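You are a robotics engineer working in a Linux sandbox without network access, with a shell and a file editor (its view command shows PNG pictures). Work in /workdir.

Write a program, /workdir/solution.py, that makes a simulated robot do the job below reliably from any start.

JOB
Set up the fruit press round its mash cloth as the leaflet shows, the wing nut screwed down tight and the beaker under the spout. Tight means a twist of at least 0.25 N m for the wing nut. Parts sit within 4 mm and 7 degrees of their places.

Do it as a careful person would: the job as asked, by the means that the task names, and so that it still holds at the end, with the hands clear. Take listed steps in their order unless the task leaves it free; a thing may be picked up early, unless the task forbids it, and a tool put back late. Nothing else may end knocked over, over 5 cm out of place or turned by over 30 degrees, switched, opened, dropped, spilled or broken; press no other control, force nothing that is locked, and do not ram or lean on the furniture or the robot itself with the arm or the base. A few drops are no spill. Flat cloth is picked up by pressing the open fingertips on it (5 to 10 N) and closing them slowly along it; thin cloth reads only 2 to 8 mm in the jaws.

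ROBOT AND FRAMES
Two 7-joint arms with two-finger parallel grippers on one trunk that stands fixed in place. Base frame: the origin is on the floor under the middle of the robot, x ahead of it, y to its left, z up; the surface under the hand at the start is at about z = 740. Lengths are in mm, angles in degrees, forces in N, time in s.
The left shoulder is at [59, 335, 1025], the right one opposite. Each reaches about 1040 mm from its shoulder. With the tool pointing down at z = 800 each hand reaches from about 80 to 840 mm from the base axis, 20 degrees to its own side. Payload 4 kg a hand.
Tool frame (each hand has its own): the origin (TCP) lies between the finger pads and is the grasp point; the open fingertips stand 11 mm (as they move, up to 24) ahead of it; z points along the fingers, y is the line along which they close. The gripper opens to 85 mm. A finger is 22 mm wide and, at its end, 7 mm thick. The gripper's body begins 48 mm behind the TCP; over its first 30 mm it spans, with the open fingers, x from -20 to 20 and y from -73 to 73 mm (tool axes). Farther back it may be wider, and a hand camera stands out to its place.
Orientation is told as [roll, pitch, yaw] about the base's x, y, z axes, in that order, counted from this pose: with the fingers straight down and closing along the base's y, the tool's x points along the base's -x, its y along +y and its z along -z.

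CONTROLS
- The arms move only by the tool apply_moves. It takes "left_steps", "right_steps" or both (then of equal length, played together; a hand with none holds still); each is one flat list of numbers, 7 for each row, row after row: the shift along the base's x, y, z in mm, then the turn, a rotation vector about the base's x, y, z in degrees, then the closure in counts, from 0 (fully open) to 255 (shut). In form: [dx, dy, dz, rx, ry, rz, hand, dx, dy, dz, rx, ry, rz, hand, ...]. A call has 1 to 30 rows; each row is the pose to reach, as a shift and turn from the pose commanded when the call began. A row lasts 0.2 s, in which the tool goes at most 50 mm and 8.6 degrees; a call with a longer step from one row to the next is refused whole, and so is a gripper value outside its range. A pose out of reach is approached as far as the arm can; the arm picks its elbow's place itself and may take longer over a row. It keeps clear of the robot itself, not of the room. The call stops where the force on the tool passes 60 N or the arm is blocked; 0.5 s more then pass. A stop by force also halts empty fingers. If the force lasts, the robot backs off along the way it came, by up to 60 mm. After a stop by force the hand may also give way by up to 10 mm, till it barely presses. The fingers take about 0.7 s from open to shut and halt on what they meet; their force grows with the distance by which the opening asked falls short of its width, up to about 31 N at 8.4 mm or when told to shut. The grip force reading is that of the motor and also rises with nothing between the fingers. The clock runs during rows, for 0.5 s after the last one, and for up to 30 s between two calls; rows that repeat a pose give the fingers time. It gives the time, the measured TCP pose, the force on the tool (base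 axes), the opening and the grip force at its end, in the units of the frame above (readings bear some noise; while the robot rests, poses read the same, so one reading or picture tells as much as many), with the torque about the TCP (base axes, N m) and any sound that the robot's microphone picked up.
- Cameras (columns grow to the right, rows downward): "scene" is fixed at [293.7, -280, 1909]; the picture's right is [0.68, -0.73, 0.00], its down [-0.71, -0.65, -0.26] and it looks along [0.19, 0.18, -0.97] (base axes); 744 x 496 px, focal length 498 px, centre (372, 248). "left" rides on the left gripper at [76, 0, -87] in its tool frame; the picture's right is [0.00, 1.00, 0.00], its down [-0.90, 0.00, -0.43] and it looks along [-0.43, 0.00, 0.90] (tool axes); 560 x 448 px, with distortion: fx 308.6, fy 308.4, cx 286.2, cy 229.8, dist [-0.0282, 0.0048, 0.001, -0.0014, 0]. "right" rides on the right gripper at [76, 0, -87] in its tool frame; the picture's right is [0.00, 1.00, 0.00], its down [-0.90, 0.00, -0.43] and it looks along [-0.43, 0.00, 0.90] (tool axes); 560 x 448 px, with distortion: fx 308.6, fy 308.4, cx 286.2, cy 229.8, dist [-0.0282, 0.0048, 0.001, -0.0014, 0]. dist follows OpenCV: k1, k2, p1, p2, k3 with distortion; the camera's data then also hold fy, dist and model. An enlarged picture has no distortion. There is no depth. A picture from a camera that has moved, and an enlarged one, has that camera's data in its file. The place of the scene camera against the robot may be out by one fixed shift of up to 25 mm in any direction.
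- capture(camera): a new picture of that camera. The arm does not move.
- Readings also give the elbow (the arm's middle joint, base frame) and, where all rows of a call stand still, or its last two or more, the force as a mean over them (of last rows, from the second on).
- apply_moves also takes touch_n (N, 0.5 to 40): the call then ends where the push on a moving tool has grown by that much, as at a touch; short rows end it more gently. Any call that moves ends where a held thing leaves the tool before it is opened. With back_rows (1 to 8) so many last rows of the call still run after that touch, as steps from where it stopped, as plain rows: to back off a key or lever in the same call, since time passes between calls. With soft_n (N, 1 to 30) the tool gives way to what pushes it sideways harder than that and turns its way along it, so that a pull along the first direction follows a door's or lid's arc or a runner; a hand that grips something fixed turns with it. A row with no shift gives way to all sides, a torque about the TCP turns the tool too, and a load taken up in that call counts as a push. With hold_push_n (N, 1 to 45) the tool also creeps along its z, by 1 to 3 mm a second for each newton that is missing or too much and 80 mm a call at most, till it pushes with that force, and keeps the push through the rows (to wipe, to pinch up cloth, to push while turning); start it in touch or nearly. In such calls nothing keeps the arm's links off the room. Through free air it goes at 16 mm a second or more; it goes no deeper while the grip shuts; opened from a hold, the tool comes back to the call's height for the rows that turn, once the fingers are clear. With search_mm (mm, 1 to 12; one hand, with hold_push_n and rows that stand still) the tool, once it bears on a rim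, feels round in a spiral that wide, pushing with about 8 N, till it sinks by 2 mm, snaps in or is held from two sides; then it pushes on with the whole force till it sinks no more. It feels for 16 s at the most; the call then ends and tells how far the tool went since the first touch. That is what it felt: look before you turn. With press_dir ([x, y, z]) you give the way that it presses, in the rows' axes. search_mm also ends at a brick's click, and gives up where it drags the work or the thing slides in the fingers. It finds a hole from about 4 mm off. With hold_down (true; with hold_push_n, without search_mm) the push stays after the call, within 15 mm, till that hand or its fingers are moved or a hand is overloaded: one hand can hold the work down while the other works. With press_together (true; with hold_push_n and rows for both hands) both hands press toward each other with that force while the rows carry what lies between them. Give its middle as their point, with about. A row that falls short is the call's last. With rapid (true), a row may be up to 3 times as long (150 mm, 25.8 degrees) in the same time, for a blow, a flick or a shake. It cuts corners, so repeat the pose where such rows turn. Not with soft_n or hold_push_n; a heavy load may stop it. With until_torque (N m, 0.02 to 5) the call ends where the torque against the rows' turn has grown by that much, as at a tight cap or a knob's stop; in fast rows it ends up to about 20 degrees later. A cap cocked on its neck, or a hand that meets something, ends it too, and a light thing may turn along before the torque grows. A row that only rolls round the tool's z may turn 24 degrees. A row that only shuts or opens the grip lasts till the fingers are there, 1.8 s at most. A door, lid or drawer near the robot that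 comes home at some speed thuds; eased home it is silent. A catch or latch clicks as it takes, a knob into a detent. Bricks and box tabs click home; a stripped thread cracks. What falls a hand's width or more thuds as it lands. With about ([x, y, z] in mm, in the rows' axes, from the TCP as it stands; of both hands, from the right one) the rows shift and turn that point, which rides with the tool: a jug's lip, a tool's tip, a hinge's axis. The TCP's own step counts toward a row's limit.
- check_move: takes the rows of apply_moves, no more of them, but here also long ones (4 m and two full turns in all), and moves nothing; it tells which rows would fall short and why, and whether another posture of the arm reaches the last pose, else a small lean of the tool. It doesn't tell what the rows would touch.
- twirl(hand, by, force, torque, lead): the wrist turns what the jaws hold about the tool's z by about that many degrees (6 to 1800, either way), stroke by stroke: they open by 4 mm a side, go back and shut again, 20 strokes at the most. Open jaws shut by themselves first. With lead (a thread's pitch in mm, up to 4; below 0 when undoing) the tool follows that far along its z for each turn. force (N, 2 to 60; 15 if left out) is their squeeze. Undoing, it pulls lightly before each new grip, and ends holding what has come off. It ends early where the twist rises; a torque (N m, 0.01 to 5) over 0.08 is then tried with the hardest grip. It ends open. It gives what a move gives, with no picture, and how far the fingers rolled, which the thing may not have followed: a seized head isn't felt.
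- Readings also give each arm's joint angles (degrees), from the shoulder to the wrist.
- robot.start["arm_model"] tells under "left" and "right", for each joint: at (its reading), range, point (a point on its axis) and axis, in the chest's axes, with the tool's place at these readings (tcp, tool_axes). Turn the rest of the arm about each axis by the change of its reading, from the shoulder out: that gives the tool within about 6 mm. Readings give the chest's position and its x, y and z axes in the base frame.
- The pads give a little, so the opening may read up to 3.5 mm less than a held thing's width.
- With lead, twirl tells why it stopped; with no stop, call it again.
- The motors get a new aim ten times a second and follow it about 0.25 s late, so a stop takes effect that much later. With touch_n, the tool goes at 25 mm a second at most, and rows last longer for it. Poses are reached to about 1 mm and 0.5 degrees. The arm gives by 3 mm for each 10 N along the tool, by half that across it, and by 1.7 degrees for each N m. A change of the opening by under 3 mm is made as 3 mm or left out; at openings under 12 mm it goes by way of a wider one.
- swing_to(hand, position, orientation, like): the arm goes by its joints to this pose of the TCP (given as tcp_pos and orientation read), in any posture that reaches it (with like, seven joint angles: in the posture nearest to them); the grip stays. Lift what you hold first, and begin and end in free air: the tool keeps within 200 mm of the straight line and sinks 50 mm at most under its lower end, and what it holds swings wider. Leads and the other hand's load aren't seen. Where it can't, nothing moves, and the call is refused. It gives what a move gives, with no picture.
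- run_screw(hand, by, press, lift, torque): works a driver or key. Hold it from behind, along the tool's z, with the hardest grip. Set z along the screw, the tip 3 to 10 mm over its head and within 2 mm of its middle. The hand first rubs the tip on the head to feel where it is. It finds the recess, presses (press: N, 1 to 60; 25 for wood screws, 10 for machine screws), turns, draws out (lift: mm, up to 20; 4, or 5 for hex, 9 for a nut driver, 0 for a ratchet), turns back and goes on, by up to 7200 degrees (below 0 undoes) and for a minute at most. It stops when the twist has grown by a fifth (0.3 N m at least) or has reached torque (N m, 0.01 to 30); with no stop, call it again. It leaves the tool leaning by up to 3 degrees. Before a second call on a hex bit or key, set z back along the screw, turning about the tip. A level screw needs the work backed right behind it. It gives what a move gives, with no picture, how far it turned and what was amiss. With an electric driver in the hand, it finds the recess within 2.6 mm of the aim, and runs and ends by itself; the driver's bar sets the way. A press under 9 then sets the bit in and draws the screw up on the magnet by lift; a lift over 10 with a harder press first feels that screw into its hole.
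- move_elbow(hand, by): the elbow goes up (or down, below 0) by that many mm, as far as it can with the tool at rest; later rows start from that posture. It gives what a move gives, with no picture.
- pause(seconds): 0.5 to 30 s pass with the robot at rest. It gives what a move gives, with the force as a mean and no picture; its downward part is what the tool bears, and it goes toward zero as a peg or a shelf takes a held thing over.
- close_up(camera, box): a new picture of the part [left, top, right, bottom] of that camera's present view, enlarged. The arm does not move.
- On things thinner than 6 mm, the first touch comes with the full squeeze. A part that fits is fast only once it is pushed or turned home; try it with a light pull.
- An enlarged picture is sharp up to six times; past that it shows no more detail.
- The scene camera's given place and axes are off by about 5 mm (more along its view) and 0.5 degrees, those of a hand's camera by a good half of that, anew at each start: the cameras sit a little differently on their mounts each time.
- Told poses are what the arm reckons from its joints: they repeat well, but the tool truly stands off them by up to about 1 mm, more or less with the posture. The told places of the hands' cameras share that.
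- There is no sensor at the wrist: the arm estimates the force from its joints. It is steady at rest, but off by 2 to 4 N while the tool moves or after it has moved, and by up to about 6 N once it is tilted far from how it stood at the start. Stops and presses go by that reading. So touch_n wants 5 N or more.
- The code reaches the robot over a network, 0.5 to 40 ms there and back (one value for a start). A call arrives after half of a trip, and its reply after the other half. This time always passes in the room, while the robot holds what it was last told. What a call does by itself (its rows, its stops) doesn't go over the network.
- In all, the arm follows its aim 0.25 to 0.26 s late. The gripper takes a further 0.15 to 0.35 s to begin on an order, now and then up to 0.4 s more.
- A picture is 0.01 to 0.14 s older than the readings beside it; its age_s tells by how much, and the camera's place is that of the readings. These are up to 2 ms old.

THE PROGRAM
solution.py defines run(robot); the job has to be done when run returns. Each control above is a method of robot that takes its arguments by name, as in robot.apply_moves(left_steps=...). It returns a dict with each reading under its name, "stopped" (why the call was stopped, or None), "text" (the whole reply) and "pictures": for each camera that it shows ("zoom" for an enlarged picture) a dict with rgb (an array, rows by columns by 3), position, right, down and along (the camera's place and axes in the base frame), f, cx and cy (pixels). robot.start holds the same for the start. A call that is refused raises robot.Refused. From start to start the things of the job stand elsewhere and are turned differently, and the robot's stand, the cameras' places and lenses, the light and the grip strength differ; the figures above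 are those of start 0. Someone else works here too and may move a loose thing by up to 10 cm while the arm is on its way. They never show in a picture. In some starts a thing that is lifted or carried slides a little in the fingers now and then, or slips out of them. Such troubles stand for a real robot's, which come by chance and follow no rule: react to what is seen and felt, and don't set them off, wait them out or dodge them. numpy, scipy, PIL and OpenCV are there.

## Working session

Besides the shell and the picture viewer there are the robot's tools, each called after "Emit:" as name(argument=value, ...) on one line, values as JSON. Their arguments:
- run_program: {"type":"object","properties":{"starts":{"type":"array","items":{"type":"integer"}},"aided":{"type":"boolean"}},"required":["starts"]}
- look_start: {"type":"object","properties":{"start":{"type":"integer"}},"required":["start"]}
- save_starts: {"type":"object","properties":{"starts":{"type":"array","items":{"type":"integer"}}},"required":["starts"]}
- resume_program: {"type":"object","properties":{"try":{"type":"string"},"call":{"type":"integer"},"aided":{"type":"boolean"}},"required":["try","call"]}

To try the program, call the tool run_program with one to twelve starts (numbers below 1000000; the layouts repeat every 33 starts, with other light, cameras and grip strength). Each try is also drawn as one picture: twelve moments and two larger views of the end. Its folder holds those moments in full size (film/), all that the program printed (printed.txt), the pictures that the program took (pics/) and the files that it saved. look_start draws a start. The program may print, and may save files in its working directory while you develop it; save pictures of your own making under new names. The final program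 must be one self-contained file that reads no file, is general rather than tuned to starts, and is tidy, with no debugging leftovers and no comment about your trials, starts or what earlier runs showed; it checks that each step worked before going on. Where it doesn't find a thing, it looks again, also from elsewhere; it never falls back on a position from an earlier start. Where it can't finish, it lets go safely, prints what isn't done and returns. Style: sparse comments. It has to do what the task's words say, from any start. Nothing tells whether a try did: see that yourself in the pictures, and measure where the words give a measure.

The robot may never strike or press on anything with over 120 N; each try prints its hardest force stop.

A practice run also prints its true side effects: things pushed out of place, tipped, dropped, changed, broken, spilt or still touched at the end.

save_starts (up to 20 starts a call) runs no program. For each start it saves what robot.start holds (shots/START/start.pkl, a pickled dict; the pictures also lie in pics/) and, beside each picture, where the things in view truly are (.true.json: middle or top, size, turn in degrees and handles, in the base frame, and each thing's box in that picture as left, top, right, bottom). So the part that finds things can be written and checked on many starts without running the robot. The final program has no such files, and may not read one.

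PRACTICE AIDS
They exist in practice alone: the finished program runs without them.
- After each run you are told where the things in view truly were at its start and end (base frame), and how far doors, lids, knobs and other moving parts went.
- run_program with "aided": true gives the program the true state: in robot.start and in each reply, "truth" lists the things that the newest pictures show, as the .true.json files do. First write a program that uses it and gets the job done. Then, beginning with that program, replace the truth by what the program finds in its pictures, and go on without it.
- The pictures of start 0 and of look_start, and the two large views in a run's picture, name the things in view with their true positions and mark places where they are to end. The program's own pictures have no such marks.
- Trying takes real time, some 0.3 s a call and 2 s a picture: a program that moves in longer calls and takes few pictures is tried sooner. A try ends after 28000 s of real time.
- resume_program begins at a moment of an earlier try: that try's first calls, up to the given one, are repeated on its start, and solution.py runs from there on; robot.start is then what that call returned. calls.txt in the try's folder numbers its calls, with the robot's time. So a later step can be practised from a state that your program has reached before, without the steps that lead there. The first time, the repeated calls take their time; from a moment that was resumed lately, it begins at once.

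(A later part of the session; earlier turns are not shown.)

```bash
cd /workdir && cat src/35_fit.py
```

```text
# ---------------------------------------------------------------- fitting shapes to pictures

ON_TABLE = np.array([8, 8, 0.1, 0.03, 0.03, 8])
SURENESS = 0.1  # mm: one picture never places a thing better than this, however many edges it shows


def edge_pull(view, shape, pose, index, blur):
    """How far each edge sample is from an edge of the picture, its weight, and how that changes as it moves."""
    points = apply(pose, shape.points[index])
    scale = view.scale(apply(pose, shape.middle))
    blur = max(blur * scale, 0.9)
    reach = int(2.2 * blur + 3)
    pixels, across, strength, brightness = view.profiles(shape, pose, index, reach)
    before, middle, after = strength[:, :-2], strength[:, 1:-1], strength[:, 2:]
    peaks = np.where((middle >= before) & (middle > after), ramp(middle / np.sqrt(brightness[:, 1:-1]), 0.12, 1.2), 0)
    offsets = np.arange(1 - reach, reach) + np.clip(
        0.5 * (before - after) / np.minimum(before - 2 * middle + after, -1e-6), -0.5, 0.5)
    votes = np.sqrt(peaks) * np.exp(-0.5 * (offsets / blur) ** 2)
    best = np.arange(len(index)), votes.argmax(1)
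    trust = votes[best] ** 2 / (votes.sum(1) + 0.05)
    length = np.minimum(shape.lengths[index] * scale / 10, 1)
    weights = trust * length / (0.15 + 0.25 * blur ** 2 + (0.15 * scale) ** 2)
    weights /= 1 + weights.sum() * (SURENESS * scale) ** 2
    slopes = np.stack([((view.project(points + 0.05 * e) - pixels) * across).sum(1) for e in np.eye(3)], 1) / 0.05
    return offsets[best], weights, slopes, points, votes[best]


def twist_rows(slopes, points, frame):
    return np.c_[slopes @ frame[:3, :3], np.radians(np.cross(points - frame[:3, 3], slopes)) @ frame[:3, :3]]


def nudge(frame, twist):
    """The motion that shifts and turns things along and about the axes of this frame."""
    return frame @ moved(np.eye(4), twist) @ inverse(frame)


def refine(views, things, spread, screens, frame, reach=3.0, twist=np.zeros(6)):
    """The motion, within spread along the frame's axes, that fits these things' edges best, and the fit."""
    for step, blur in enumerate(np.r_[np.geomspace(reach, 0.35, 6), 0.35]):
        motion = nudge(frame, twist)
        if step in (0, 3):
            seen = [(view, thing, view.visible(thing.shape, motion @ thing.pose, screens + screens_of(things, thing)))
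                    for view in views for thing in things]
        normal, target, votes = np.diag(1 / spread ** 2), -twist / spread ** 2, []
        for view, thing, index in seen:
            if len(index) > 3:
                offsets, weights, slopes, points, vote = edge_pull(view, thing.shape, motion @ thing.pose, index, blur)
                rows = twist_rows(slopes, points, shift(*(frame[:3, :3] @ twist[:3])) @ frame)
                normal, target = normal + rows.T @ (rows * weights[:, None]), target + rows.T @ (weights * offsets)
                votes.append(vote)
        if not votes:
            return np.eye(4), 0.0
        twist = twist + np.linalg.solve(normal, target)
    return nudge(frame, twist), np.concatenate(votes).mean()


def settle(views, thing, screens, spread=ON_TABLE, reach=3.0):
    """Fits a thing that lies still to the views; tells how well its edges fit."""
    frame = shift(*apply(thing.pose, thing.shape.middle))
    motion, fit = refine(views, [thing], spread, screens, frame, reach)
    thing.pose = motion @ thing.pose
    return fit


def sweep(views, shape, poses, axes, extent, step, screens):
    """Of these poses, shifted by up to extent along two axes, the one whose edges fit the views best."""
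    offsets = np.arange(-extent, extent + 0.1, step)
    shifts = np.stack(np.meshgrid(offsets, offsets), -1).reshape(-1, 2) @ axes
    found = []
    for pose in poses:
        total, count = np.zeros(len(shifts)), 20
        for view in views:
            index = view.visible(shape, pose, screens)
            index = index[::1 + len(index) // 200]
            if len(index):
                points = apply(pose, shape.points[index])
                along = view.project(points + 0.5 * shape.tangents[index] @ pose[:3, :3].T) - view.project(points)
                ways = np.round(np.arctan2(along[:, 1], along[:, 0]) * 8 / np.pi).astype(int) % 8
                maps = view.edge_maps(int(np.clip(0.6 * step * view.scale(apply(pose, shape.middle)), 1, 8)))
                pixels = view.project(points + shifts[:, None]).clip(0, [view.width - 1, view.height - 1]).astype(int)
                total, count = total + maps[ways, pixels[..., 1], pixels[..., 0]].sum(1), count + len(index)
        found.append((total.max() / count, shift(*shifts[total.argmax()]) @ pose))
    return max(found, key=lambda entry: entry[0])[1]


def sweep_table(views, thing, screens, extent, angle, step=2.0):
    about = shift(*apply(thing.pose, thing.shape.middle))
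    poses = [nudge(about, [0, 0, 0, 0, 0, yaw]) @ thing.pose for yaw in range(-angle, angle + 1, 6)]
    thing.pose = sweep(views, thing.shape, poses, np.eye(3)[:2], extent, step, screens)


def calibrate(views, things):
    """Fits the cameras' mounts together with the poses of the things that they show."""
    cameras = list(dict.fromkeys(view.camera for view in views))
    seen = [(view, k, view.visible(thing.shape, thing.pose, screens_of(things, thing)))
            for view in views for k, thing in enumerate(things)]
    spread = np.r_[np.tile([3, 3, 5, 0.4, 0.4, 0.4], len(cameras)), np.tile(ON_TABLE, len(things))]
    total = np.zeros(len(spread))
    for blur in (3.5, 2.5, 2.0, 1.5, 1.0, 0.7, 0.5, 0.35, 0.35):
        normal, target = np.diag(1 / spread ** 2), -total / spread ** 2
        frames = [shift(*thing.pose[:3, 3]) for thing in things]
        for view, k, index in seen:
            if len(index) > 20:
                offsets, weights, slopes, points, _ = edge_pull(view, things[k].shape, things[k].pose, index, blur)
                rows = np.c_[-twist_rows(slopes, points, view.pose), twist_rows(slopes, points, frames[k])]
                columns = (6 * np.array([[cameras.index(view.camera)], [len(cameras) + k]]) + np.arange(6)).ravel()
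                normal[np.ix_(columns, columns)] += rows.T @ (rows * weights[:, None])
                target[columns] += rows.T @ (weights * offsets)
        step = np.linalg.solve(normal, target)
        total += step
        for camera, change in zip(cameras, step.reshape(-1, 6)):
            camera.mount = camera.mount @ moved(np.eye(4), change)
        for thing, frame, change in zip(things, frames, step.reshape(-1, 6)[len(cameras):]):
            thing.pose = nudge(frame, change) @ thing.pose


def screens_of(things, but=None):
    return [(thing.shape, thing.pose, 0.3) for thing in things if thing is not but]


# ---------------------------------------------------------------- finding things by colour and outline

class Patch:
    """The part of a view round some pixels, shrunk so that outlines can be matched against it quickly."""

    def __init__(self, view, kind, free, pixel, scale, slack=0.0):
        self.view, self.kind = view, kind
        self.scale = min(1.0, 40 / (kind.shape.radius * scale))
        self.half = int(1.45 * kind.shape.radius * scale * self.scale) + 6
        self.slack = int(slack * self.scale)
        size = 2 * (self.half + self.slack)
        warp = np.c_[np.eye(2) * self.scale, size / 2 - 0.5 + (0.5 - np.asarray(pixel)) * self.scale]

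        def cut(image):
            return cv2.warpAffine(cv2.GaussianBlur(image, (0, 0), 0.4 / self.scale), warp, (size, size))

        self.pixel, self.free = np.asarray(pixel), cut(free)
        self.maps = {paint: cut(view.colours[paint] * free) for paint in kind.paints}

    def masks(self, pose):
        inks = [1 + (self.kind.paints.index(p) + 1 if p in self.kind.paints else 0) for p in self.kind.shape.paints]
        canvas = np.zeros((2 * self.half,) * 2, np.uint8)
        corner = self.view.project(apply(pose, self.kind.shape.middle)) - self.half / self.scale
        self.view.paint(self.kind.shape, pose, canvas, inks, self.scale, corner)
        near = cv2.dilate((canvas > 0).astype(np.float32), np.ones((3, 3), np.uint8))
        ring = cv2.dilate(near, np.ones((7, 7), np.uint8)) - near
        return [(canvas == k + 2).astype(np.float32) for k in range(len(self.kind.paints))], ring

    def match(self, pose):
        """The best score that this pose reaches when shifted over the table, and the shifted pose."""
        masks, ring = self.masks(pose)
        area = sum(mask.sum() for mask in masks) + 1e-6
        score = sum(cv2.matchTemplate(2 * self.maps[paint] - self.free, mask, cv2.TM_CCORR)
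                    for paint, mask in zip(self.kind.paints, masks)) / area
        score -= cv2.matchTemplate(sum(self.maps.values()), ring, cv2.TM_CCORR) / (ring.sum() + 1e-6)
        _, best, _, place = cv2.minMaxLoc(score)
        middle = apply(pose, self.kind.shape.middle)
        found = self.view.at_height(self.pixel + (np.array(place) - self.slack) / self.scale, middle[2])
        return best, shift(*(found - middle)) @ pose


def colour_fit(views, kind, pose, screens):
    """How well the colours in and round the outline fit, and in how many whole views that was seen."""
    total = count = 0.0
    for view in views:
        middle = apply(pose, kind.shape.middle)
        if (middle - view.eye) @ view.pose[:3, 2] > 40 and view.inside(view.project(middle), -60):
            patch = Patch(view, kind, view.clear_of(screens), view.project(middle), view.scale(middle))
            masks, ring = patch.masks(pose)
            shown = sum((mask * patch.free).sum() for mask in masks)
            if shown > 3:
                inside = sum((mask * patch.maps[paint]).sum() for paint, mask in zip(kind.paints, masks)) / shown
                outside = (ring * sum(patch.maps.values())).sum() / max((ring * patch.free).sum(), 0.3 * ring.sum())
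                share = (shown / sum(mask.sum() for mask in masks)) ** 2
                total, count = total + share * (inside - outside), count + share
    return total / max(count, 1e-6), count


def sightings(view, kind, rests, screens, floor):
    """Scores and poses of the likeliest place of this kind in each patch of its colour."""
    free = view.clear_of(screens)
    marked = (view.colours[kind.paints[0]] * free > 0.5).astype(np.uint8)
    marked = cv2.morphologyEx(marked, cv2.MORPH_CLOSE, np.ones((5, 5), np.uint8))
    for left, top, width, height, area in cv2.connectedComponentsWithStats(marked)[2][1:]:
        pixel = np.array([left + width / 2, top + height / 2])
        middle = view.at_height(pixel, floor + apply(rests[0], kind.shape.middle)[2])
        scale = view.scale(middle)
        if not (280 < middle[0] < 1100 and abs(middle[1]) < 800 and area > kind.least_area * scale ** 2):
            continue
        size = kind.shape.radius * scale
        patch = Patch(view, kind, free, pixel, scale, max(max(width, height) / 2 - 0.4 * size, 0.45 * size))
        for rest in rests:
            lying = shift(*middle[:2], floor) @ shift(*-apply(rest, kind.shape.middle)[:2])
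            period = kind.period if tilt(rest) < 1 else 360
            about = shift(*middle)
            best = max((patch.match(nudge(about, [0, 0, 0, 0, 0, yaw]) @ lying @ rest)
                        for yaw in range(0, period, 15)), key=lambda found: found[0])
            if best[0] > 0.15:
                about = shift(*apply(best[1], kind.shape.middle))
                yield max((patch.match(nudge(about, [0, 0, 0, 0, 0, yaw]) @ best[1]) for yaw in range(-9, 10, 3)),
                          key=lambda found: found[0])


def find(views, kind, count, known, rests=None, floor=None):
    """Up to count things of this kind that the views show, besides the known ones."""
    found = []
    while len(found) < count:
        screens, scored = screens_of(known + found), []
        seen = [sighting for view in views
                for sighting in sightings(view, kind, rests or [kind.upright], screens, floor or TABLE)]
        for _, pose in sorted(seen, key=lambda sighting: -sighting[0])[:10 * count]:
            if not any(alike(kind, pose, other.pose) for _, other in scored):
                thing = Thing(kind, pose)
                if kind is NUT:
                    sweep_table(views, thing, screens, 14, 24)
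                edges = settle(views, thing, screens, reach=2 if kind is NUT else 5)
                colours, shown = colour_fit(views, kind, thing.pose, screens)
                note(f"  {kind.name} {thing.pose[:2, 3].round()} {heading(thing.pose):.0f} {_:.2f} e{edges:.2f} c{colours:.2f} n{shown:.1f}")  # dev
                scored.append((edges * colours * min(shown / 0.5, 1), thing))
        before = len(found)
        for score, thing in sorted(scored, key=lambda entry: -entry[0]):
            if score > kind.least_score and len(found) < count and not any(overlap(thing, t) for t in known + found):
                found.append(thing)
        if len(found) == before:
            break
    return found


def find_leaflet(views, known):
    """The leaflet, by the foot of its sheet in a plan of the table pieced together from the views."""
    grid = np.moveaxis(np.mgrid[620:1120:4, -800:800:4, TABLE:TABLE + 1][..., 0], 0, -1)
    total, count = np.zeros(grid.shape[:2]), 0.5
    for view in views:
        pixels = view.project(grid)
        free = view.read(view.clear_of(screens_of(known)), pixels) * view.inside(pixels)
        total, count = total + free * (2 * view.read(view.colours["paper"], pixels) - 1), count + free
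    plan = (total / count).astype(np.float32)
    pattern = np.zeros((61, 141), np.float32)
    pattern[24:36, 9:132] = -1
    pattern[30:36, 17:124] = 1
    found = []
    for yaw in range(-30, 31, 2):
        turned = cv2.warpAffine(pattern, cv2.getRotationMatrix2D((70, 30), yaw, 1), pattern.shape[::-1])
        scores = cv2.filter2D(plan, -1, turned, borderType=cv2.BORDER_CONSTANT)
        place = grid[np.unravel_index(scores.argmax(), scores.shape)]
        found.append((scores.max(), shift(*place) @ turn(z=yaw)))
    leaflet = Thing(LEAFLET, max(found, key=lambda entry: entry[0])[1])
    fit = settle(views, leaflet, screens_of(known), reach=7)
    note(f"  leaflet {leaflet.pose[:2, 3].round()} {heading(leaflet.pose):.0f} {max(f[0] for f in found):.0f} e{fit:.2f}")  # dev
    return [leaflet] if fit > 0.3 else []


def alike(kind, a, b, distance=10, angle=12):
    steps = [difference(a @ same, b) for same in likenesses(kind)]
    return any(np.linalg.norm(s[:3]) < distance and np.linalg.norm(s[3:]) < angle for s in steps)


def overlap(a, b):
    return any((y.shape.distance(apply(inverse(y.pose) @ x.pose, x.shape.points)) < -1).mean() > 0.04
               for x, y in ((a, b), (b, a))) or a.kind is b.kind and alike(a.kind, a.pose, b.pose)
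```

```bash
cd /workdir && cat src/40_plan.py src/45_places.py
```

```text
# ---------------------------------------------------------------- grips

class Grip:
    """A way to pinch a part: the tool's pose in the part's frame."""

    def __init__(self, pose, width, cost):
        self.pose, self.width, self.cost = pose, width, cost


def pinches(frame, width, face, anchors, cost=0.0):
    """Grips that close along the frame's y on a face (x0, x1, z0, z1), leaning every way about that line."""
    x0, x1, z0, z1 = face
    spots = np.stack(np.meshgrid(np.linspace(x0, x1, 25), [0.0], np.linspace(z0, z1, 11)), -1).reshape(-1, 3)
    area = (x1 - x0) * (z1 - z0)
    for (x, z), lean, bite, flip in itertools.product(anchors, range(-180, 180, 8), (-1, 2, 5, 8), (0, 180)):
        tip = shift(x, 0, z) @ turn(y=lean + 4) @ turn(y=180) @ turn(z=flip) @ shift(z=bite)
        local = apply(inverse(tip), spots)
        held = ((np.abs(local[:, 0]) < 11) & (local[:, 2] < 0) & (local[:, 2] > -37)).mean() * area / min(area, 280)
        if held > 0.35:
            yield Grip(frame @ tip @ shift(z=-fingertip(width)), width, cost + 3 * max(1 - held, 0) ** 2 + abs(x) / 90)


@functools.lru_cache(maxsize=None)
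def grips_of(kind):
    across, along = turn(z=90), (0, 12, -12, 22, -22, 29, -29)
    families = {
        BASKET: [(turn(z=25.2 * k) @ shift(59.9) @ across, 7, (-10, 10, 70, 92), [(0, 83)], 0.25 * k * k)
                 for k in range(-2, 3)],
        BOARD: [(shift(NOTCH) @ across, 14, (-40, 40, 12, 25), [(x, 19) for x in along])],
        BLOCK: [(np.eye(4), 14, (-40, 40, 1.5, 18.5), [(x, 11) for x in along]),
                (across, 80, (-7, 7, 0, 20), [(0, 10)], 2.5)],
        PLATE: [(np.eye(4), 30, (-1, 1, 9, 20), [(0, 13)])],
        NUT: [(turn(z=yaw), 27.2, (-1, 1, 2, 18), [(0, 9)], abs(yaw) / 35) for yaw in (0, 25, -25)],
        STAPLE: [(across, 30, (-3, 3, 3, 16), [(0, 9)]), (np.eye(4), 6, (-15, 15, 4, 16), [(0, 10)], 0.3)],
        BEAKER: [(np.eye(4), 50, (-1, 1, 26, 49), [(0, 33), (6, 33), (-6, 33)]),
                 (shift(y=22.4), 7, (-8, 8, 36, 52), [(0, 42)], 2.0)]}
    return [grip for family in families[kind] for grip in pinches(*family)]


# ---------------------------------------------------------------- clearance and routes

ROOMY = 20.0


def clearance(side, poses, balls, things):
    """For each tool pose, how far the balls it carries and the forearm stay from the things and the table."""
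    poses = np.asarray(poses)
    points = balls[:, :3] @ poses[:, :3, :3].transpose(0, 2, 1) + poses[:, None, :3, 3]
    wrist = poses[:, :3, 3] - HAND_LENGTH * poses[:, :3, 2]
    forearm = np.linspace(wrist, posture(side, poses)[4], 7, axis=1)
    points, radii = np.concatenate([points, forearm], 1), np.r_[balls[:, 3], np.full(7, 52.0)]
    x, y, z = np.moveaxis(points, 2, 0).astype(np.float32)
    gaps = np.minimum((z - radii).min(1) - TABLE, ROOMY)
    reach = (radii + ROOMY).astype(np.float32)
    for thing in things:
        corners = apply(thing.pose, thing.shape.corners).astype(np.float32)
        low, high = corners.min(0), corners.max(0)
        which, ball = np.nonzero((z < high[2] + reach) & (x > low[0] - reach) & (x < high[0] + reach)
                                 & (y > low[1] - reach) & (y < high[1] + reach))
        if len(which):
            distances = thing.shape.distance(apply(inverse(thing.pose), points[which, ball]))
            np.minimum.at(gaps, which, distances - radii[ball] - (10 if thing.kind is LEAFLET else 0))
    return gaps


def hand_balls(gap, load=None, in_hand=None):
    balls = gripper_balls(round(min(gap, OPEN)))
    if load is None:
        return balls
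    points = apply(in_hand, load.points[::max(1, len(load.points) // 250)])
    return np.r_[balls, np.c_[points, np.zeros(len(points))]]


def within_reach(side, course):
    """This course, drawn in toward the shoulder until the arm reaches it."""
    course = course.copy()
    inward = unit(SHOULDER[:2] * [1, side] - course[:2])
    while posture(side, from_course(side, course))[0][0] > 705 and course[0] > 300:
        course[:2] += 8 * inward
    return course


def plan_route(side, start, goal, balls, things, rng):
    """Courses from start to goal that keep in reach, clear of the things and well above the table."""
    ends = from_course(side, [start, goal])
    end_gaps, end_strain = clearance(side, ends, balls, things), strain(side, ends, True).max()

    def lowest(poses):
        return (poses[:, 2, :3] @ balls[:, :3].T - balls[:, 3]).min(1) + poses[:, 2, 3]

    def length(route):
        return np.abs(np.diff(route, axis=0) * [1, 1, 1, 1.5, 2, 2]).max(1)

    def passable(route):
        poses = from_course(side, np.concatenate([np.linspace(a, b, int(d / 12) + 2)
                                                  for a, b, d in zip(route, route[1:], length(route))]))
        if strain(side, poses, True).max() > max(1, end_strain + 0.02):
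            return False
        away = poses[:, None, :3, 3] - ends[:, :3, 3]
        floor = (lowest(ends) - 12 + 0.8 * np.linalg.norm(away[..., :2], axis=2)).min(1)
        if (lowest(poses) < np.minimum(floor, TABLE + 100)).any():
            return False
        need = np.minimum((end_gaps - 1.5 + 0.06 * np.linalg.norm(away, axis=2)).min(1), 18)
        return all((clearance(side, poses[k::4], balls, things) >= need[k::4]).all() for k in range(min(4, len(poses))))

    def above(course, z):
        return within_reach(side, np.r_[course[:2], max(course[2], z), course[3:]])

    routes = [[start, goal]]
    for z in range(860, 1150, 35):
        a, b = above(start, z), above(goal, z)
        routes += [[start, a, goal], [start, b, goal], [start, a, b, goal]]
    for attempt in range(4):
        for route in sorted((np.array(r) for r in routes), key=lambda r: (length(r) + 60).sum()):
            if passable(route):
                return route[np.r_[True, length(route) > 0.01]]
        routes = []
        for _ in range(80):
            z = rng.uniform(880, 1130)
            a, b = (above(c + rng.normal(0, [15, 15, 0, 0, 0, 0]) * attempt, z) for c in (start, goal))
            between = a + rng.uniform(0.2, 0.8) * (b - a) + rng.normal(0, [90, 90, 40, 0, 0, 0])
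            between[4:] *= rng.uniform(1 - 0.3 * attempt, 1)
            routes.append([start, a, within_reach(side, between), b, goal])
    return None


# ---------------------------------------------------------------- choosing how to take a part and put it down

LIFT = 45.0


class Spot:
    """Where a part is to be put: poses that will do, and the way in, as shifts in the base frame."""

    def __init__(self, poses, way_in, entry=((0, 0, 0),), place=None, press=None):
        self.poses, self.way_in = np.asarray(poses), np.asarray(way_in, float)
        self.entry = np.r_[self.way_in[-1:], entry]
        self.place, self.press = place, press
        self.slack = 3.0 if place else 6.0

    def at_height(self, z):
        """The shift on the last stretch of the way in, at this height above the seat."""
        return np.array([*(np.interp(z, self.entry[::-1, 2], self.entry[::-1, k]) for k in (0, 1)), z])


def awkwardness(side, poses, shifts):
    """A cost for tool poses, also when shifted so; infinite where the arm should not try."""
    worst = np.max([strain(side, shift(*s) @ poses) for s in [(0, 0, 0), *shifts]], axis=0)
    lean = np.degrees(np.arccos(np.clip(-poses[..., 2, 2], -1, 1)))
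    sight = poses[..., 2, :3] @ unit(LENS)
    cost = 1.8 * worst ** 2 + 1.5 * ramp(worst, 0.9, 1) + (lean / 55) ** 2 + 2 * ramp(-sight, -0.8, -0.3)
    return np.where((worst < 1) & (lean < 70) & (side * poses[..., 1, 3] > -400), cost, np.inf)


def tightness(gap):
    return np.where(gap > 1.2, 1.2 * (1 - np.minimum(gap, 6) / 6) ** 2, np.inf)


def pick_opening(side, tool, width, things):
    """The opening with which to come down round a part, and a cost for how tight that is."""
    path = [raised(tool, dz) for dz in (0, 12, 25, LIFT)]
    options = [(tightness(clearance(side, path, hand_balls(width + 2 * slack), things).min()) + extra,
                min(width + 2 * slack, OPEN)) for slack, extra in ((9, 0), (4.5, 0.4))]
    return min(options)


def ways_out(tool):
    return [unit(UP - tool[:3, 2]), -tool[:3, 2], UP, unit(UP - 3 * tool[:3, 2] * [1, 1, 0])]


def way_out(side, tool, gap, things):
    """The shift that takes the open hand away from a part, and the least clearance on the way."""
    options = []
    for way in ways_out(tool):
        path = np.array([shift(*(d * way)) @ tool for d in (0, 8, 16, 28, 42, 58)])
        if strain(side, path, True).max() < 1:
            gaps = clearance(side, path, hand_balls(gap), things)
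            options.append((min(gaps.min(), 2.5) + 0.02 * gaps.sum(), gaps.min(), 58 * way))
    return max(options, key=lambda option: option[0])[1:] if options else (-1.0, 58 * UP)


def put_cost(side, kind, grip, pose, spot, things):
    tool = pose @ grip.pose
    corners = np.r_[spot.way_in, [[0, 0, 0]]]
    path = [shift(*s) @ tool for a, b in zip(corners, corners[1:]) for s in np.linspace(a, b, 3)]
    gap = clearance(side, path, hand_balls(grip.width), things).min()
    if gap > 1.2:
        gap = min(gap, 2.5 + way_out(side, tool, grip.width + 2 * spot.slack, things + [Thing(kind, pose)])[0],
                  clearance(side, [tool], hand_balls(grip.width + 2 * spot.slack), things)[0] + 1)
    return tightness(gap)


def best_goal(side, kind, grip, spot, things, bound=np.inf):
    """The cost of putting a part down with this grip, and the index of the best of the spot's poses."""
    return cheapest(awkwardness(side, spot.poses @ grip.pose, spot.way_in), bound,
                    lambda js: clearance(side, spot.poses[js] @ grip.pose,
                                         hand_balls(grip.width + 2 * spot.slack), things) + 1,
                    lambda j: put_cost(side, kind, grip, spot.poses[j], spot, things))


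class Move:
    """A part, lying in the pose source, taken to a spot by one arm with one grip."""

    def __init__(self, cost, thing, side, grip, source, spot):
        self.cost, self.thing, self.side, self.grip, self.source, self.spot = cost, thing, side, grip, source, spot


def choose_move(thing, spot, things, sides, bound=np.inf):
    """The best way to bring a thing to a spot in one go, or None; sides maps each arm's side to an extra cost."""
    grips = grips_of(thing.kind)
    poses = np.array([grip.pose for grip in grips])
    sources = thing.pose @ np.array(likenesses(thing.kind))
    others = [other for other in things if other is not thing]
    usable = np.flatnonzero(((spot.poses[:, None] @ poses)[..., 2, 2] < -0.3).any(0))
    queue = []
    for side, extra in sides.items():
        take = awkwardness(side, sources[:, None] @ poses[usable], [LIFT * UP])
        put = awkwardness(side, spot.poses[:, None] @ poses[usable], spot.way_in).min(0)
        for k in np.flatnonzero(np.isfinite(take.min(0) + put)):
            grip = grips[usable[k]]
            cost = extra + grip.cost + sum(1.5 for old in thing.bad_grips if np.abs(difference(old, grip.pose)).max() < 10)
            queue.append((cost + take[:, k].min() + put[k], cost, side, grip, take[:, k]))
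    best = None
    for least, cost, side, grip, take in sorted(queue, key=lambda entry: entry[0]):
        if least >= bound:
            break
        put, j = best_goal(side, thing.kind, grip, spot, others, bound - cost - take.min())
        if j is None:
            continue
        take, i = cheapest(take, bound - cost - put,
                           lambda js: clearance(side, sources[js] @ grip.pose, hand_balls(grip.width + 9), others),
                           lambda i: pick_opening(side, sources[i] @ grip.pose, grip.width, things)[0])
        if cost + put + take < bound:
            best = Move(cost + put + take, thing, side, grip, sources[i], spot)
            bound = best.cost - 0.1
    return best


def choose_way(thing, spots, things, sides, bound=np.inf):
    """The best move to any of these spots; the first is preferred."""
    best = None
    for spot in spots:
        best = choose_move(thing, spot, things, sides, min(bound, best.cost - 0.6 if best else np.inf)) or best
    return best


def cheapest(costs, bound, quick_gaps, full_cost):
    """The least sum under the bound of a known cost and one that is slow to find, and its index."""
    best = np.inf, None
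    hopeful = np.flatnonzero(costs < bound)
    if len(hopeful):
        for least, index in sorted(zip(costs[hopeful] + tightness(quick_gaps(hopeful)), hopeful)):
            if least >= min(bound, best[0] - 0.1):
                break
            best = min(best, (costs[index] + full_cost(index), index), key=lambda entry: entry[0])
    return best


def free_places(thing, things, count):
    """Places on the table, well apart, with room for this thing; the handiest first."""
    grid = np.mgrid[430:700:15, -540:541:15].reshape(2, -1).T
    taken = np.concatenate([apply(other.pose, other.shape.points[::3])[:, :2] for other in things if other is not thing])
    room = cKDTree(taken).query(grid)[0] - np.linalg.norm((thing.shape.corners - thing.shape.middle)[:, :2], axis=1).max()
    costs = np.linalg.norm(grid - [480, 0], axis=1) / 300 + 2 * (1 - ramp(room, 0, 50))
    places = []
    for k in np.argsort(costs):
        if room[k] > 8 and len(places) < count and all(np.linalg.norm(grid[k] - place) > 90 for place in places):
            places.append(grid[k])
    return places


def table_spot(kind, place, yaws):
    """A spot on the table where a part stands upright, turned by any of these angles."""
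    centred = shift(*-kind.shape.middle[:2]) @ kind.upright
    return Spot([shift(*place, TABLE) @ turn(z=yaw) @ centred for yaw in yaws], [(0, 0, 40), (0, 0, 14)])


def choose_detour(thing, spots, things, sides, bound):
    """The first of two moves that bring a thing to a spot by way of the table, or None."""
    best, others, period = None, [other for other in things if other is not thing], thing.kind.period
    for place, yaw in itertools.product(free_places(thing, things, 5), range(0, period, 30)):
        stop = table_spot(thing.kind, place, range(yaw, yaw + 360, period))
        waiting = Thing(thing.kind, stop.poses[0])
        second = choose_way(waiting, spots, others + [waiting], dict.fromkeys(sides, 0), min(bound - 0.3, 4))
        first = second and choose_move(thing, stop, things, sides, bound - second.cost)
        if first:
            best, bound = first, first.cost + second.cost - 0.2
    return best


# ---------------------------------------------------------------- the leaflet's places, in the base's frame

class Place:
    """A part's pose in the press, its possible ways there through the air, and its way on while it slides in."""

    def __init__(self, name, kind, pose, ways_in, entry=((0, 0, 0),)):
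        self.name, self.kind, self.pose = name, kind, pose
        self.ways_in, self.entry = np.array(ways_in, float), np.array(entry, float)

    def spots(self, press):
        turns = [turn(z=yaw) for yaw in range(0, 360, 15)] if self.kind is NUT else likenesses(self.kind)
        poses, axes = press @ self.pose @ np.array(turns), press[:3, :3].T
        return [Spot(poses, way_in @ axes, self.entry @ axes, self, press) for way_in in self.ways_in]


def pair(name, kind, pose, ways_in, entry=((0, 0, 0),)):
    """Two places opposite each other."""
    return [Place(name, kind, T @ pose, apply(T, ways_in), apply(T, entry)) for T in (turn(z=0), turn(z=180))]


LAYER = CLOTH_TOP + BATTEN_TOP - 6
NUT_SEAT = LAYER + 54
STEPS = [
    pair("basket half", BASKET, shift(z=TRAY_FLOOR), [[(out + 4, 0, 50), (out, 0, 22), (2.5, 0, 19)] for out in (30, 12)],
         [(2.5, 0, 9), (0.5, 0, 4), (0.3, 0, 0)]),
    pair("staple", STAPLE, shift(0, LUG_HOLE[1], TRAY_FLOOR + LUG_TOP), [[(0, out, 55), (0, 0, 27)] for out in (8, 0)]),
    pair("half board", BOARD, shift(z=CLOTH_TOP), [[(out + 3, 0, 47), (out, 0, 30), (0.3, 0, 27)] for out in (25, 12)],
         [(0.3, 0, 20), (1.2, 0, 16), (1.2, 0, 7), (0.5, 0, 2)]),
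    pair("lower block", BLOCK, shift(0, NOTCH, LAYER), [[(0, out, 35), (0, 0, 11)] for out in (16, 4)]),
    pair("upper block", BLOCK, shift(NOTCH, 0, LAYER + 14) @ turn(z=90), [[(out, 0, 35), (0, 0, 11)] for out in (16, 4)]),
    [Place("pressure plate", PLATE, shift(z=LAYER + 34), [[(0, 0, 62), (0, 0, 47)]])],
    [Place("wing nut", NUT, shift(z=SPINDLE_TOP - 12.5), [[(0, 0, 33), (0, 0, 18)]])],
    [Place("beaker", BEAKER, shift(*BEAKER_SPOT),
           [[(x, y, 32), (x, y, 6), (0, 0, 5)] for x, y in ((0, -19), (36, -4), (-36, -4))])]]


def misfit(place, pose):
    """How far, in mm and degrees, a part with this pose in the base's frame is from its place."""
    middle = shift(*place.kind.shape.middle)
    steps = np.array([difference(place.pose @ same @ middle, pose @ middle) for same in likenesses(place.kind)])
    if place.kind in (PLATE, NUT, BEAKER):
        steps = np.array([[*steps[0, :3], tilt(pose), 0, 0]])
    if place.kind is NUT:
        steps[:, 2] -= steps[:, 2].clip(NUT_SEAT - place.pose[2, 3], 0)
    return min(np.linalg.norm(steps.reshape(-1, 2, 3), axis=2), key=sum)
```

```bash
cd /workdir && cat src/50_rig.py src/60_scene.py
```

```text
# ---------------------------------------------------------------- the robot's controls

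class Setback(Exception):
    """Something did not go as meant; the step is begun afresh."""


class Arm:
    """One arm with its gripper and camera."""

    def __init__(self, rig, name):
        self.rig, self.name, self.side = rig, name, SIDES[name]
        self.camera = Camera()
        self.closure = 0
        self.aim = self.pose
        self.load = self.hold = self.grasp = self.grip = self.view = None
        self.parked = False

    def reading(self, what):
        return self.rig.readings[f"{self.name}_{what}"]

    @property
    def pose(self):
        pose = shift(*self.reading("tcp_pos"))
        pose[:3, :3] = Rotation.from_euler("xyz", self.reading("orientation"), degrees=True).as_matrix() @ DOWNWARD
        return pose

    @property
    def gap(self):
        return self.reading("finger_gap")

    @property
    def holding(self):
        return self.load is not None and self.gap > self.grip.width - 3.5

    force = property(lambda self: np.array(self.reading("force")))  # dev

    @property
    def course(self):
        return to_course(self.side, self.pose, self.reading("joint angles")[6])

    def rows(self, poses):
        rows, last = [], np.zeros(3)
        for pose in poses:
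            step = difference(self.aim, pose)
            other = step[3:] - 360 * unit(step[3:])
            last = min(step[3:], other, key=lambda r: np.linalg.norm(r - last))
            rows += [*step[:3], *last, self.closure]
        return {f"{self.name}_steps": [round(float(v), 3) for v in rows]}

    def play(self, poses, **options):
        """Runs through the poses, one a row; tells why it ended early, or None."""
        for first in range(0, len(poses), 30):
            chunk = poses[first:first + 30]
            reply = self.rig.call("apply_moves", **self.rows(chunk), **options)
            trouble = reply["stopped"] or ("out of reach" if "out of reach" in reply["text"] else None)
            self.aim = self.halted_on([self.aim] + list(chunk), trouble) if trouble else chunk[-1]
            if trouble:
                return trouble
        return None

    def take_bearing(self):
        """In free air the tool is on average where it was sent, so the readings correct the reckoned aim."""
        lag = difference(self.aim, self.pose)
        self.aim = moved(self.aim, lag * (0.3 if (np.abs(lag) < [1.6, 1.6, 1.6, 1, 1, 1]).all() else 0.8))

    @property
    def wound_up(self):
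        _, lift, twist = self.reading("joint angles")[:3]
        return abs(twist) > 105 or abs(twist) > 50 and lift < 3

    def lift_elbow(self):
        """The routes are planned for an elbow that is up."""
        sag = posture(self.side, self.pose)[4][2] - self.reading("elbow")[2]
        if sag > 25 and not self.wound_up:
            self.rig.call("move_elbow", hand=self.name, by=float(sag))
            note("elbow", round(sag), self.reading("joint angles"), difference(self.aim, self.pose), self.rig.readings["clock"])  # dev

    def unwind(self):
        """Swings into the plain posture for the present pose."""
        _, roll, bend, spin, _ = posture(self.side, self.pose)
        like = [-self.side * bearing(self.side, self.pose[:3, 3]), 25, 0, 85, roll, bend, spin]
        self.rig.call("swing_to", hand=self.name, position=self.reading("tcp_pos"),
                      orientation=self.reading("orientation"), like=[float(angle) for angle in like])
        note("unwind", self.reading("joint angles"), difference(self.aim, self.pose), self.rig.readings["clock"])  # dev
        self.aim = self.pose

    def halted_on(self, poses, trouble):
        """After a stop the commanded pose lies on the line of the row in which it came."""
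        row = re.search(r"row (\d+)", trouble)
        if row and 0 < int(row[1]) < len(poses):
            weights = np.array([1, 1, 1, 3, 3, 3]) ** 2
            for k in range(int(row[1]), 0, -1):
                line = difference(poses[k - 1], poses[k])
                if line @ line > 0.01:
                    share = (difference(poses[k - 1], self.pose) * weights) @ line / ((line * weights) @ line)
                    aim = moved(poses[k - 1], share * line)
                    return aim if np.abs(difference(aim, self.pose)).max() < 3 else self.pose
        return self.pose

    def paced(self, courses, speed):
        """Rows through these courses that start and end gently."""
        poses = []
        for a, b in zip(courses, courses[1:]):
            fine = from_course(self.side, np.linspace(a, b, 9))
            steps = np.array([difference(p, q) for p, q in zip(fine, fine[1:])])
            count = 8 * max(np.linalg.norm(steps[:, :3], axis=1).max() / speed,
                            np.linalg.norm(steps[:, 3:], axis=1).max() / min(8.0, speed / 3))
            pace = np.minimum(np.arange(1, np.ceil(count) + 3), np.arange(np.ceil(count) + 2, 0, -1)).clip(0, 3)
            while pace.sum() < 3 * count:
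                pace = np.insert(pace, len(pace) // 2, min(3, pace.max() + 1))
            share = np.cumsum(pace) / pace.sum()
            poses += list(from_course(self.side, a + share[:, None] * (b - a)))
        return poses

    def glide(self, goal, speed=20.0, **options):
        """A short straight move; speed in mm a row."""
        step = difference(self.aim, goal)
        count = int(np.ceil(max(np.linalg.norm(step[:3]) / speed, np.linalg.norm(step[3:]) / 6, 1)))
        return self.play([moved(self.aim, step * (i + 1) / count) for i in range(count)] + [goal], **options)

    def ask_gap(self, gap):
        """The opening that goes with the next rows."""
        self.closure = int(np.clip(round((OPEN - gap) / 0.334), 0, 255))

    def set_gap(self, gap):
        self.ask_gap(gap)
        return self.play([self.aim] * 2)

    def look(self, at=None, radius=0.0):
        """A picture of the hand's camera; enlarged round a ball if one is given."""
        if at is None:
            picture = self.rig.robot.capture(camera=self.name)["pictures"][self.name]
        else:
            whole = self.view
            size = np.clip(2 * radius * whole.scale(at), 120, whole.height) * np.array([1.25, 1])
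            corner = np.clip(whole.project(at) - size / 2, 0, [whole.width, whole.height] - size)
            box = [int(v) for v in np.r_[corner, corner + size]]
            picture = self.rig.robot.close_up(camera=self.name, box=box)["pictures"]["zoom"]
        view = View(picture, self.camera)
        self.camera.tool_offsets.append(inverse(view.told) @ self.pose)
        view.tool = view.told @ self.camera.tool
        view.screens.append((gripper_shape(round(self.gap)), view.tool, 1.5))
        if at is None:
            self.view = view
        return view


class Rig:
    def __init__(self, robot):
        self.robot = robot
        self.readings = robot.start
        self.arms = [Arm(self, name) for name in SIDES]

    def call(self, control, **arguments):
        try:
            self.readings = getattr(self.robot, control)(**arguments)
        except self.robot.Refused as refusal:
            raise Setback(f"{control} was refused: {refusal}") from refusal
        return self.readings


# ---------------------------------------------------------------- getting about and knowing where things are

STEADY = np.array([2.0, 2.0, 0.3, 0.06, 0.06, 0.5])
SEATED = np.array([2.0, 2.0, 2.0, 3.0, 3.0, 3.0])
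LEVEL = np.array([2.0, 2.0, 0.2, 0.2, 0.2, 3.0])


class Workplace:
    """The two arms and what is known of the things on the table."""

    def __init__(self, robot):
        self.rig = Rig(robot)
        self.arms = {arm.side: arm for arm in self.rig.arms}
        self.things = [Thing(UNSEEN, shift(z=TABLE))]
        self.rng = np.random.default_rng(0)
        self.focus = None

    def of_kind(self, kind):
        return [thing for thing in self.things if thing.kind is kind]

    @property
    def base(self):
        return self.of_kind(BASE)[0]

    @property
    def assembly(self):
        return [thing for thing in self.things if thing.kind is BASE or thing.place]

    @property
    def solid_things(self):
        return [thing for thing in self.things if thing.kind is not UNSEEN]

    def on_press(self, thing):
        x, y, _ = apply(inverse(self.base.pose) @ thing.pose, thing.shape.middle)
        return abs(x) < 115 and -165 < y < 110

    def free_slots(self):
        slots = [holder.pose @ shift(x, 0, 30.3) for holder in self.of_kind(HOLDER) for x in (-32, 32)]
        return [slot for slot in slots if not any(alike(STAPLE, slot, other.pose) for other in self.of_kind(STAPLE))]

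    def park(self, arm):
        if not arm.parked:
            self.go(arm, tool_pose((400, 570 * arm.side, 1080), 140 * arm.side))
            arm.parked = True
        if arm.wound_up:
            arm.unwind()

    def travel(self, arm, pose):
        self.park(self.arms[-arm.side])
        if arm.wound_up:
            self.park(arm)
        self.go(arm, pose)

    def go(self, arm, pose):
        balls = hand_balls(arm.gap, arm.load and arm.load.shape, arm.hold)
        obstacles = [thing for thing in self.things if thing is not arm.load]
        route = plan_route(arm.side, arm.course, to_course(arm.side, pose), balls, obstacles, self.rng)
        if route is None:
            raise Setback("no clear way for the arm")
        arm.parked = False
        trouble = arm.play(arm.paced(route, 32 if arm.load else 45) + [pose])
        note(f"    go {arm.name} {arm.reading('joint angles')} {self.rig.readings['clock']}")  # dev
        if trouble:
            raise Setback(f"the arm was stopped: {trouble}")
        arm.lift_elbow()
        arm.take_bearing()

    def viewpoints(self, arm, target, distance, spin=180.0, slant=0.0):
        """Poses from which the hand can look at the target, those nearest this spin and slant first."""
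        angles = np.array(list(itertools.product(range(0, 360, 15), range(45, 140, 9))))
        poses = np.array([viewpoint(target, distance, *pair) for pair in angles])
        strains = strain(arm.side, poses)
        spins = 180 - arm.side * posture(arm.side, poses)[3]
        costs = np.abs(spins - spin) / 50 + np.abs(np.abs(angles[:, 1] - 90) - slant) / 15 + strains ** 2
        order = [k for k in np.argsort(costs) if strains[k] < 0.85 and arm.side * poses[k, 1, 3] > -330][:40]
        if not order:
            return []
        balls = hand_balls(OPEN, arm.load and arm.load.shape, arm.hold)
        gaps = clearance(arm.side, poses[order], balls, [thing for thing in self.things if thing is not arm.load])
        return poses[order][gaps >= ROOMY - 1]

    def look_at(self, arm, target, distance, spin=180.0, slant=0.0):
        """A list with a view of the target, empty if the arm cannot get one."""
        for pose in self.viewpoints(arm, np.asarray(target, float), distance, spin, slant)[:3]:
            try:
                self.travel(arm, pose)
                return [arm.look()]
            except Setback:
                arm.aim = arm.pose
        return []

    def table_views(self, variant=0):
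        views = []
        for arm in self.arms.values():
            for x, y, spin in ((470, 440, 180), (750, 400, 130), (790, 110, 200), (470, 130, 250)):
                spin = 180 + arm.side * wrap(spin - 180 + 110 * variant, 280)
                views += self.look_at(arm, (x, arm.side * y, TABLE), 450, spin, 12 * (variant % 3))
        for view in views:
            view.learn_cast()
        return views

    def base_views(self, arms):
        return [view for arm in arms for spin in (100, 0, -100)
                for view in self.look_at(arm, self.base.pose[:3, 3] + 110 * UP, 330, 180 + arm.side * spin, 25)]

    def missing(self, kind):
        return kind.count - len(self.of_kind(kind))

    def colours_of(self, views, thing):
        screens = [other for other in self.solid_things if not (thing.kind is STAPLE and other.kind is HOLDER)]
        return colour_fit(views, thing.kind, thing.pose, screens_of(screens, thing))

    def find_loose(self, views):
        for kind in LOOSE:
            self.things += find(views, kind, self.missing(kind), self.solid_things)
        for staple in (Thing(STAPLE, slot) for slot in self.free_slots()):
            if self.missing(STAPLE) and self.colours_of(views, staple)[0] > 0.15:
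                self.things.append(staple)

    def refresh(self, views):
        """Forgets the loose things that these views show to be gone, and finds those that are missing."""
        for thing in list(self.things):
            if thing.kind in (STAPLE, *LOOSE) and not self.on_press(thing) and self.colours_of(views, thing)[1] > 0.5:
                fit = 1.0 if thing.kind is STAPLE else settle(views, thing, screens_of(self.things, thing))
                if fit * self.colours_of(views, thing)[0] < 0.7 * thing.kind.least_score:
                    note(f"gone: {thing.kind.name} {thing.pose[:3, 3]} e{fit:.2f} c{self.colours_of(views, thing)}")  # dev
                    self.things.remove(thing)
        self.find_loose(views)

    def check_assembly(self, views, but=None):
        """Lets the map follow any shift of the press over the table that these views show."""
        parts = [thing for thing in self.assembly if thing is not but]
        frame = self.base.pose @ shift(z=CLOTH_TOP)
        motion, fit = refine(views, parts, STEADY, screens_of([t for t in self.things if t not in parts]), frame, 2.5)
        step = difference(frame, motion @ frame)
        note(f"  assembly {step} e{fit:.2f}")  # dev
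        if fit < 0.25:
            raise Setback("the press is not where it was")
        level = moved(frame, step * [1, 1, 0, 0, 0, 1]) @ inverse(frame)
        for thing in parts:
            thing.pose = level @ thing.pose

    def find_press(self, views):
        """Follows the press even if it has been moved a long way."""
        found, screens = Thing(BASE, self.base.pose), screens_of(self.assembly, self.base)
        fit = settle(views, found, screens)
        if fit < 0.45:
            far = Thing(BASE, self.base.pose)
            sweep_table(views, far, screens, 110, 36, 5.0)
            found = far if settle(views, far, [], reach=6) > fit else found
        motion = found.pose @ inverse(self.base.pose)
        for thing in self.assembly:
            thing.pose = motion @ thing.pose
        self.check_assembly(views)

    def inspect(self, views, thing, place):
        """Fits a part that should be in this place to the views; tells whether it is there."""
        screens, meant, options = screens_of(self.things, thing), thing.pose, []
        for thing.pose, spread, doubt in ((meant, LEVEL, 0), (meant, SEATED, 0.1 / len(views) ** 2)):
            options.append((settle(views, thing, screens, spread, 2.5) - doubt, thing.pose))
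        fit, thing.pose = max(options, key=lambda option: option[0])
        distance, angle = misfit(place, inverse(self.base.pose) @ thing.pose)
        sketch(views, self.assembly + [thing], "verify")  # dev
        note(f"VERIFY {place.name} {distance:.1f} mm {angle:.1f} deg e{options[0][0]:.2f}/{options[1][0]:.2f}")  # dev
        return fit > 0.35 and distance < 3.2 and angle < 5.5

    def look_again(self, arm, near):
        views = [view for spin in (130, 230) for view in self.look_at(arm, np.r_[near[:2], TABLE], 380, spin, 10)]
        self.refresh(views)
        for variant in range(3):
            if any(self.missing(kind) for kind in (STAPLE, *LOOSE)):
                self.refresh(self.table_views(variant))

    def survey(self):
        """Finds everything and learns how the hand cameras sit."""
        views = []
        for variant in range(3):
            views += self.table_views(variant)
            self.things += find(views, BASE, 1, [])
            if not self.missing(BASE):
                break
        else:
            raise Setback("the press base is not in sight")
        views += self.base_views(self.rig.arms[::-1])
        calibrate(views, [self.base])
        self.things += find_leaflet(views, self.solid_things)
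        self.find_loose(views)
        calibrate(views, [thing for thing in self.solid_things if thing.kind not in (LEAFLET, STAPLE)])
        for variant in (1, 2):
            if any(self.missing(kind) for kind in (LEAFLET, STAPLE, *LOOSE)):
                views = self.table_views(variant)
                self.things += find_leaflet(views, self.solid_things) if self.missing(LEAFLET) else []
                self.find_loose(views)
        self.things = self.solid_things
        for arm in self.arms.values():  # dev
            note(arm.name, difference(np.eye(4), arm.camera.mount))  # dev
        for thing in self.things:  # dev
            note(thing.kind.name, thing.pose[:3, 3].round(1), round(heading(thing.pose), 1), round(tilt(thing.pose), 2))  # dev
```

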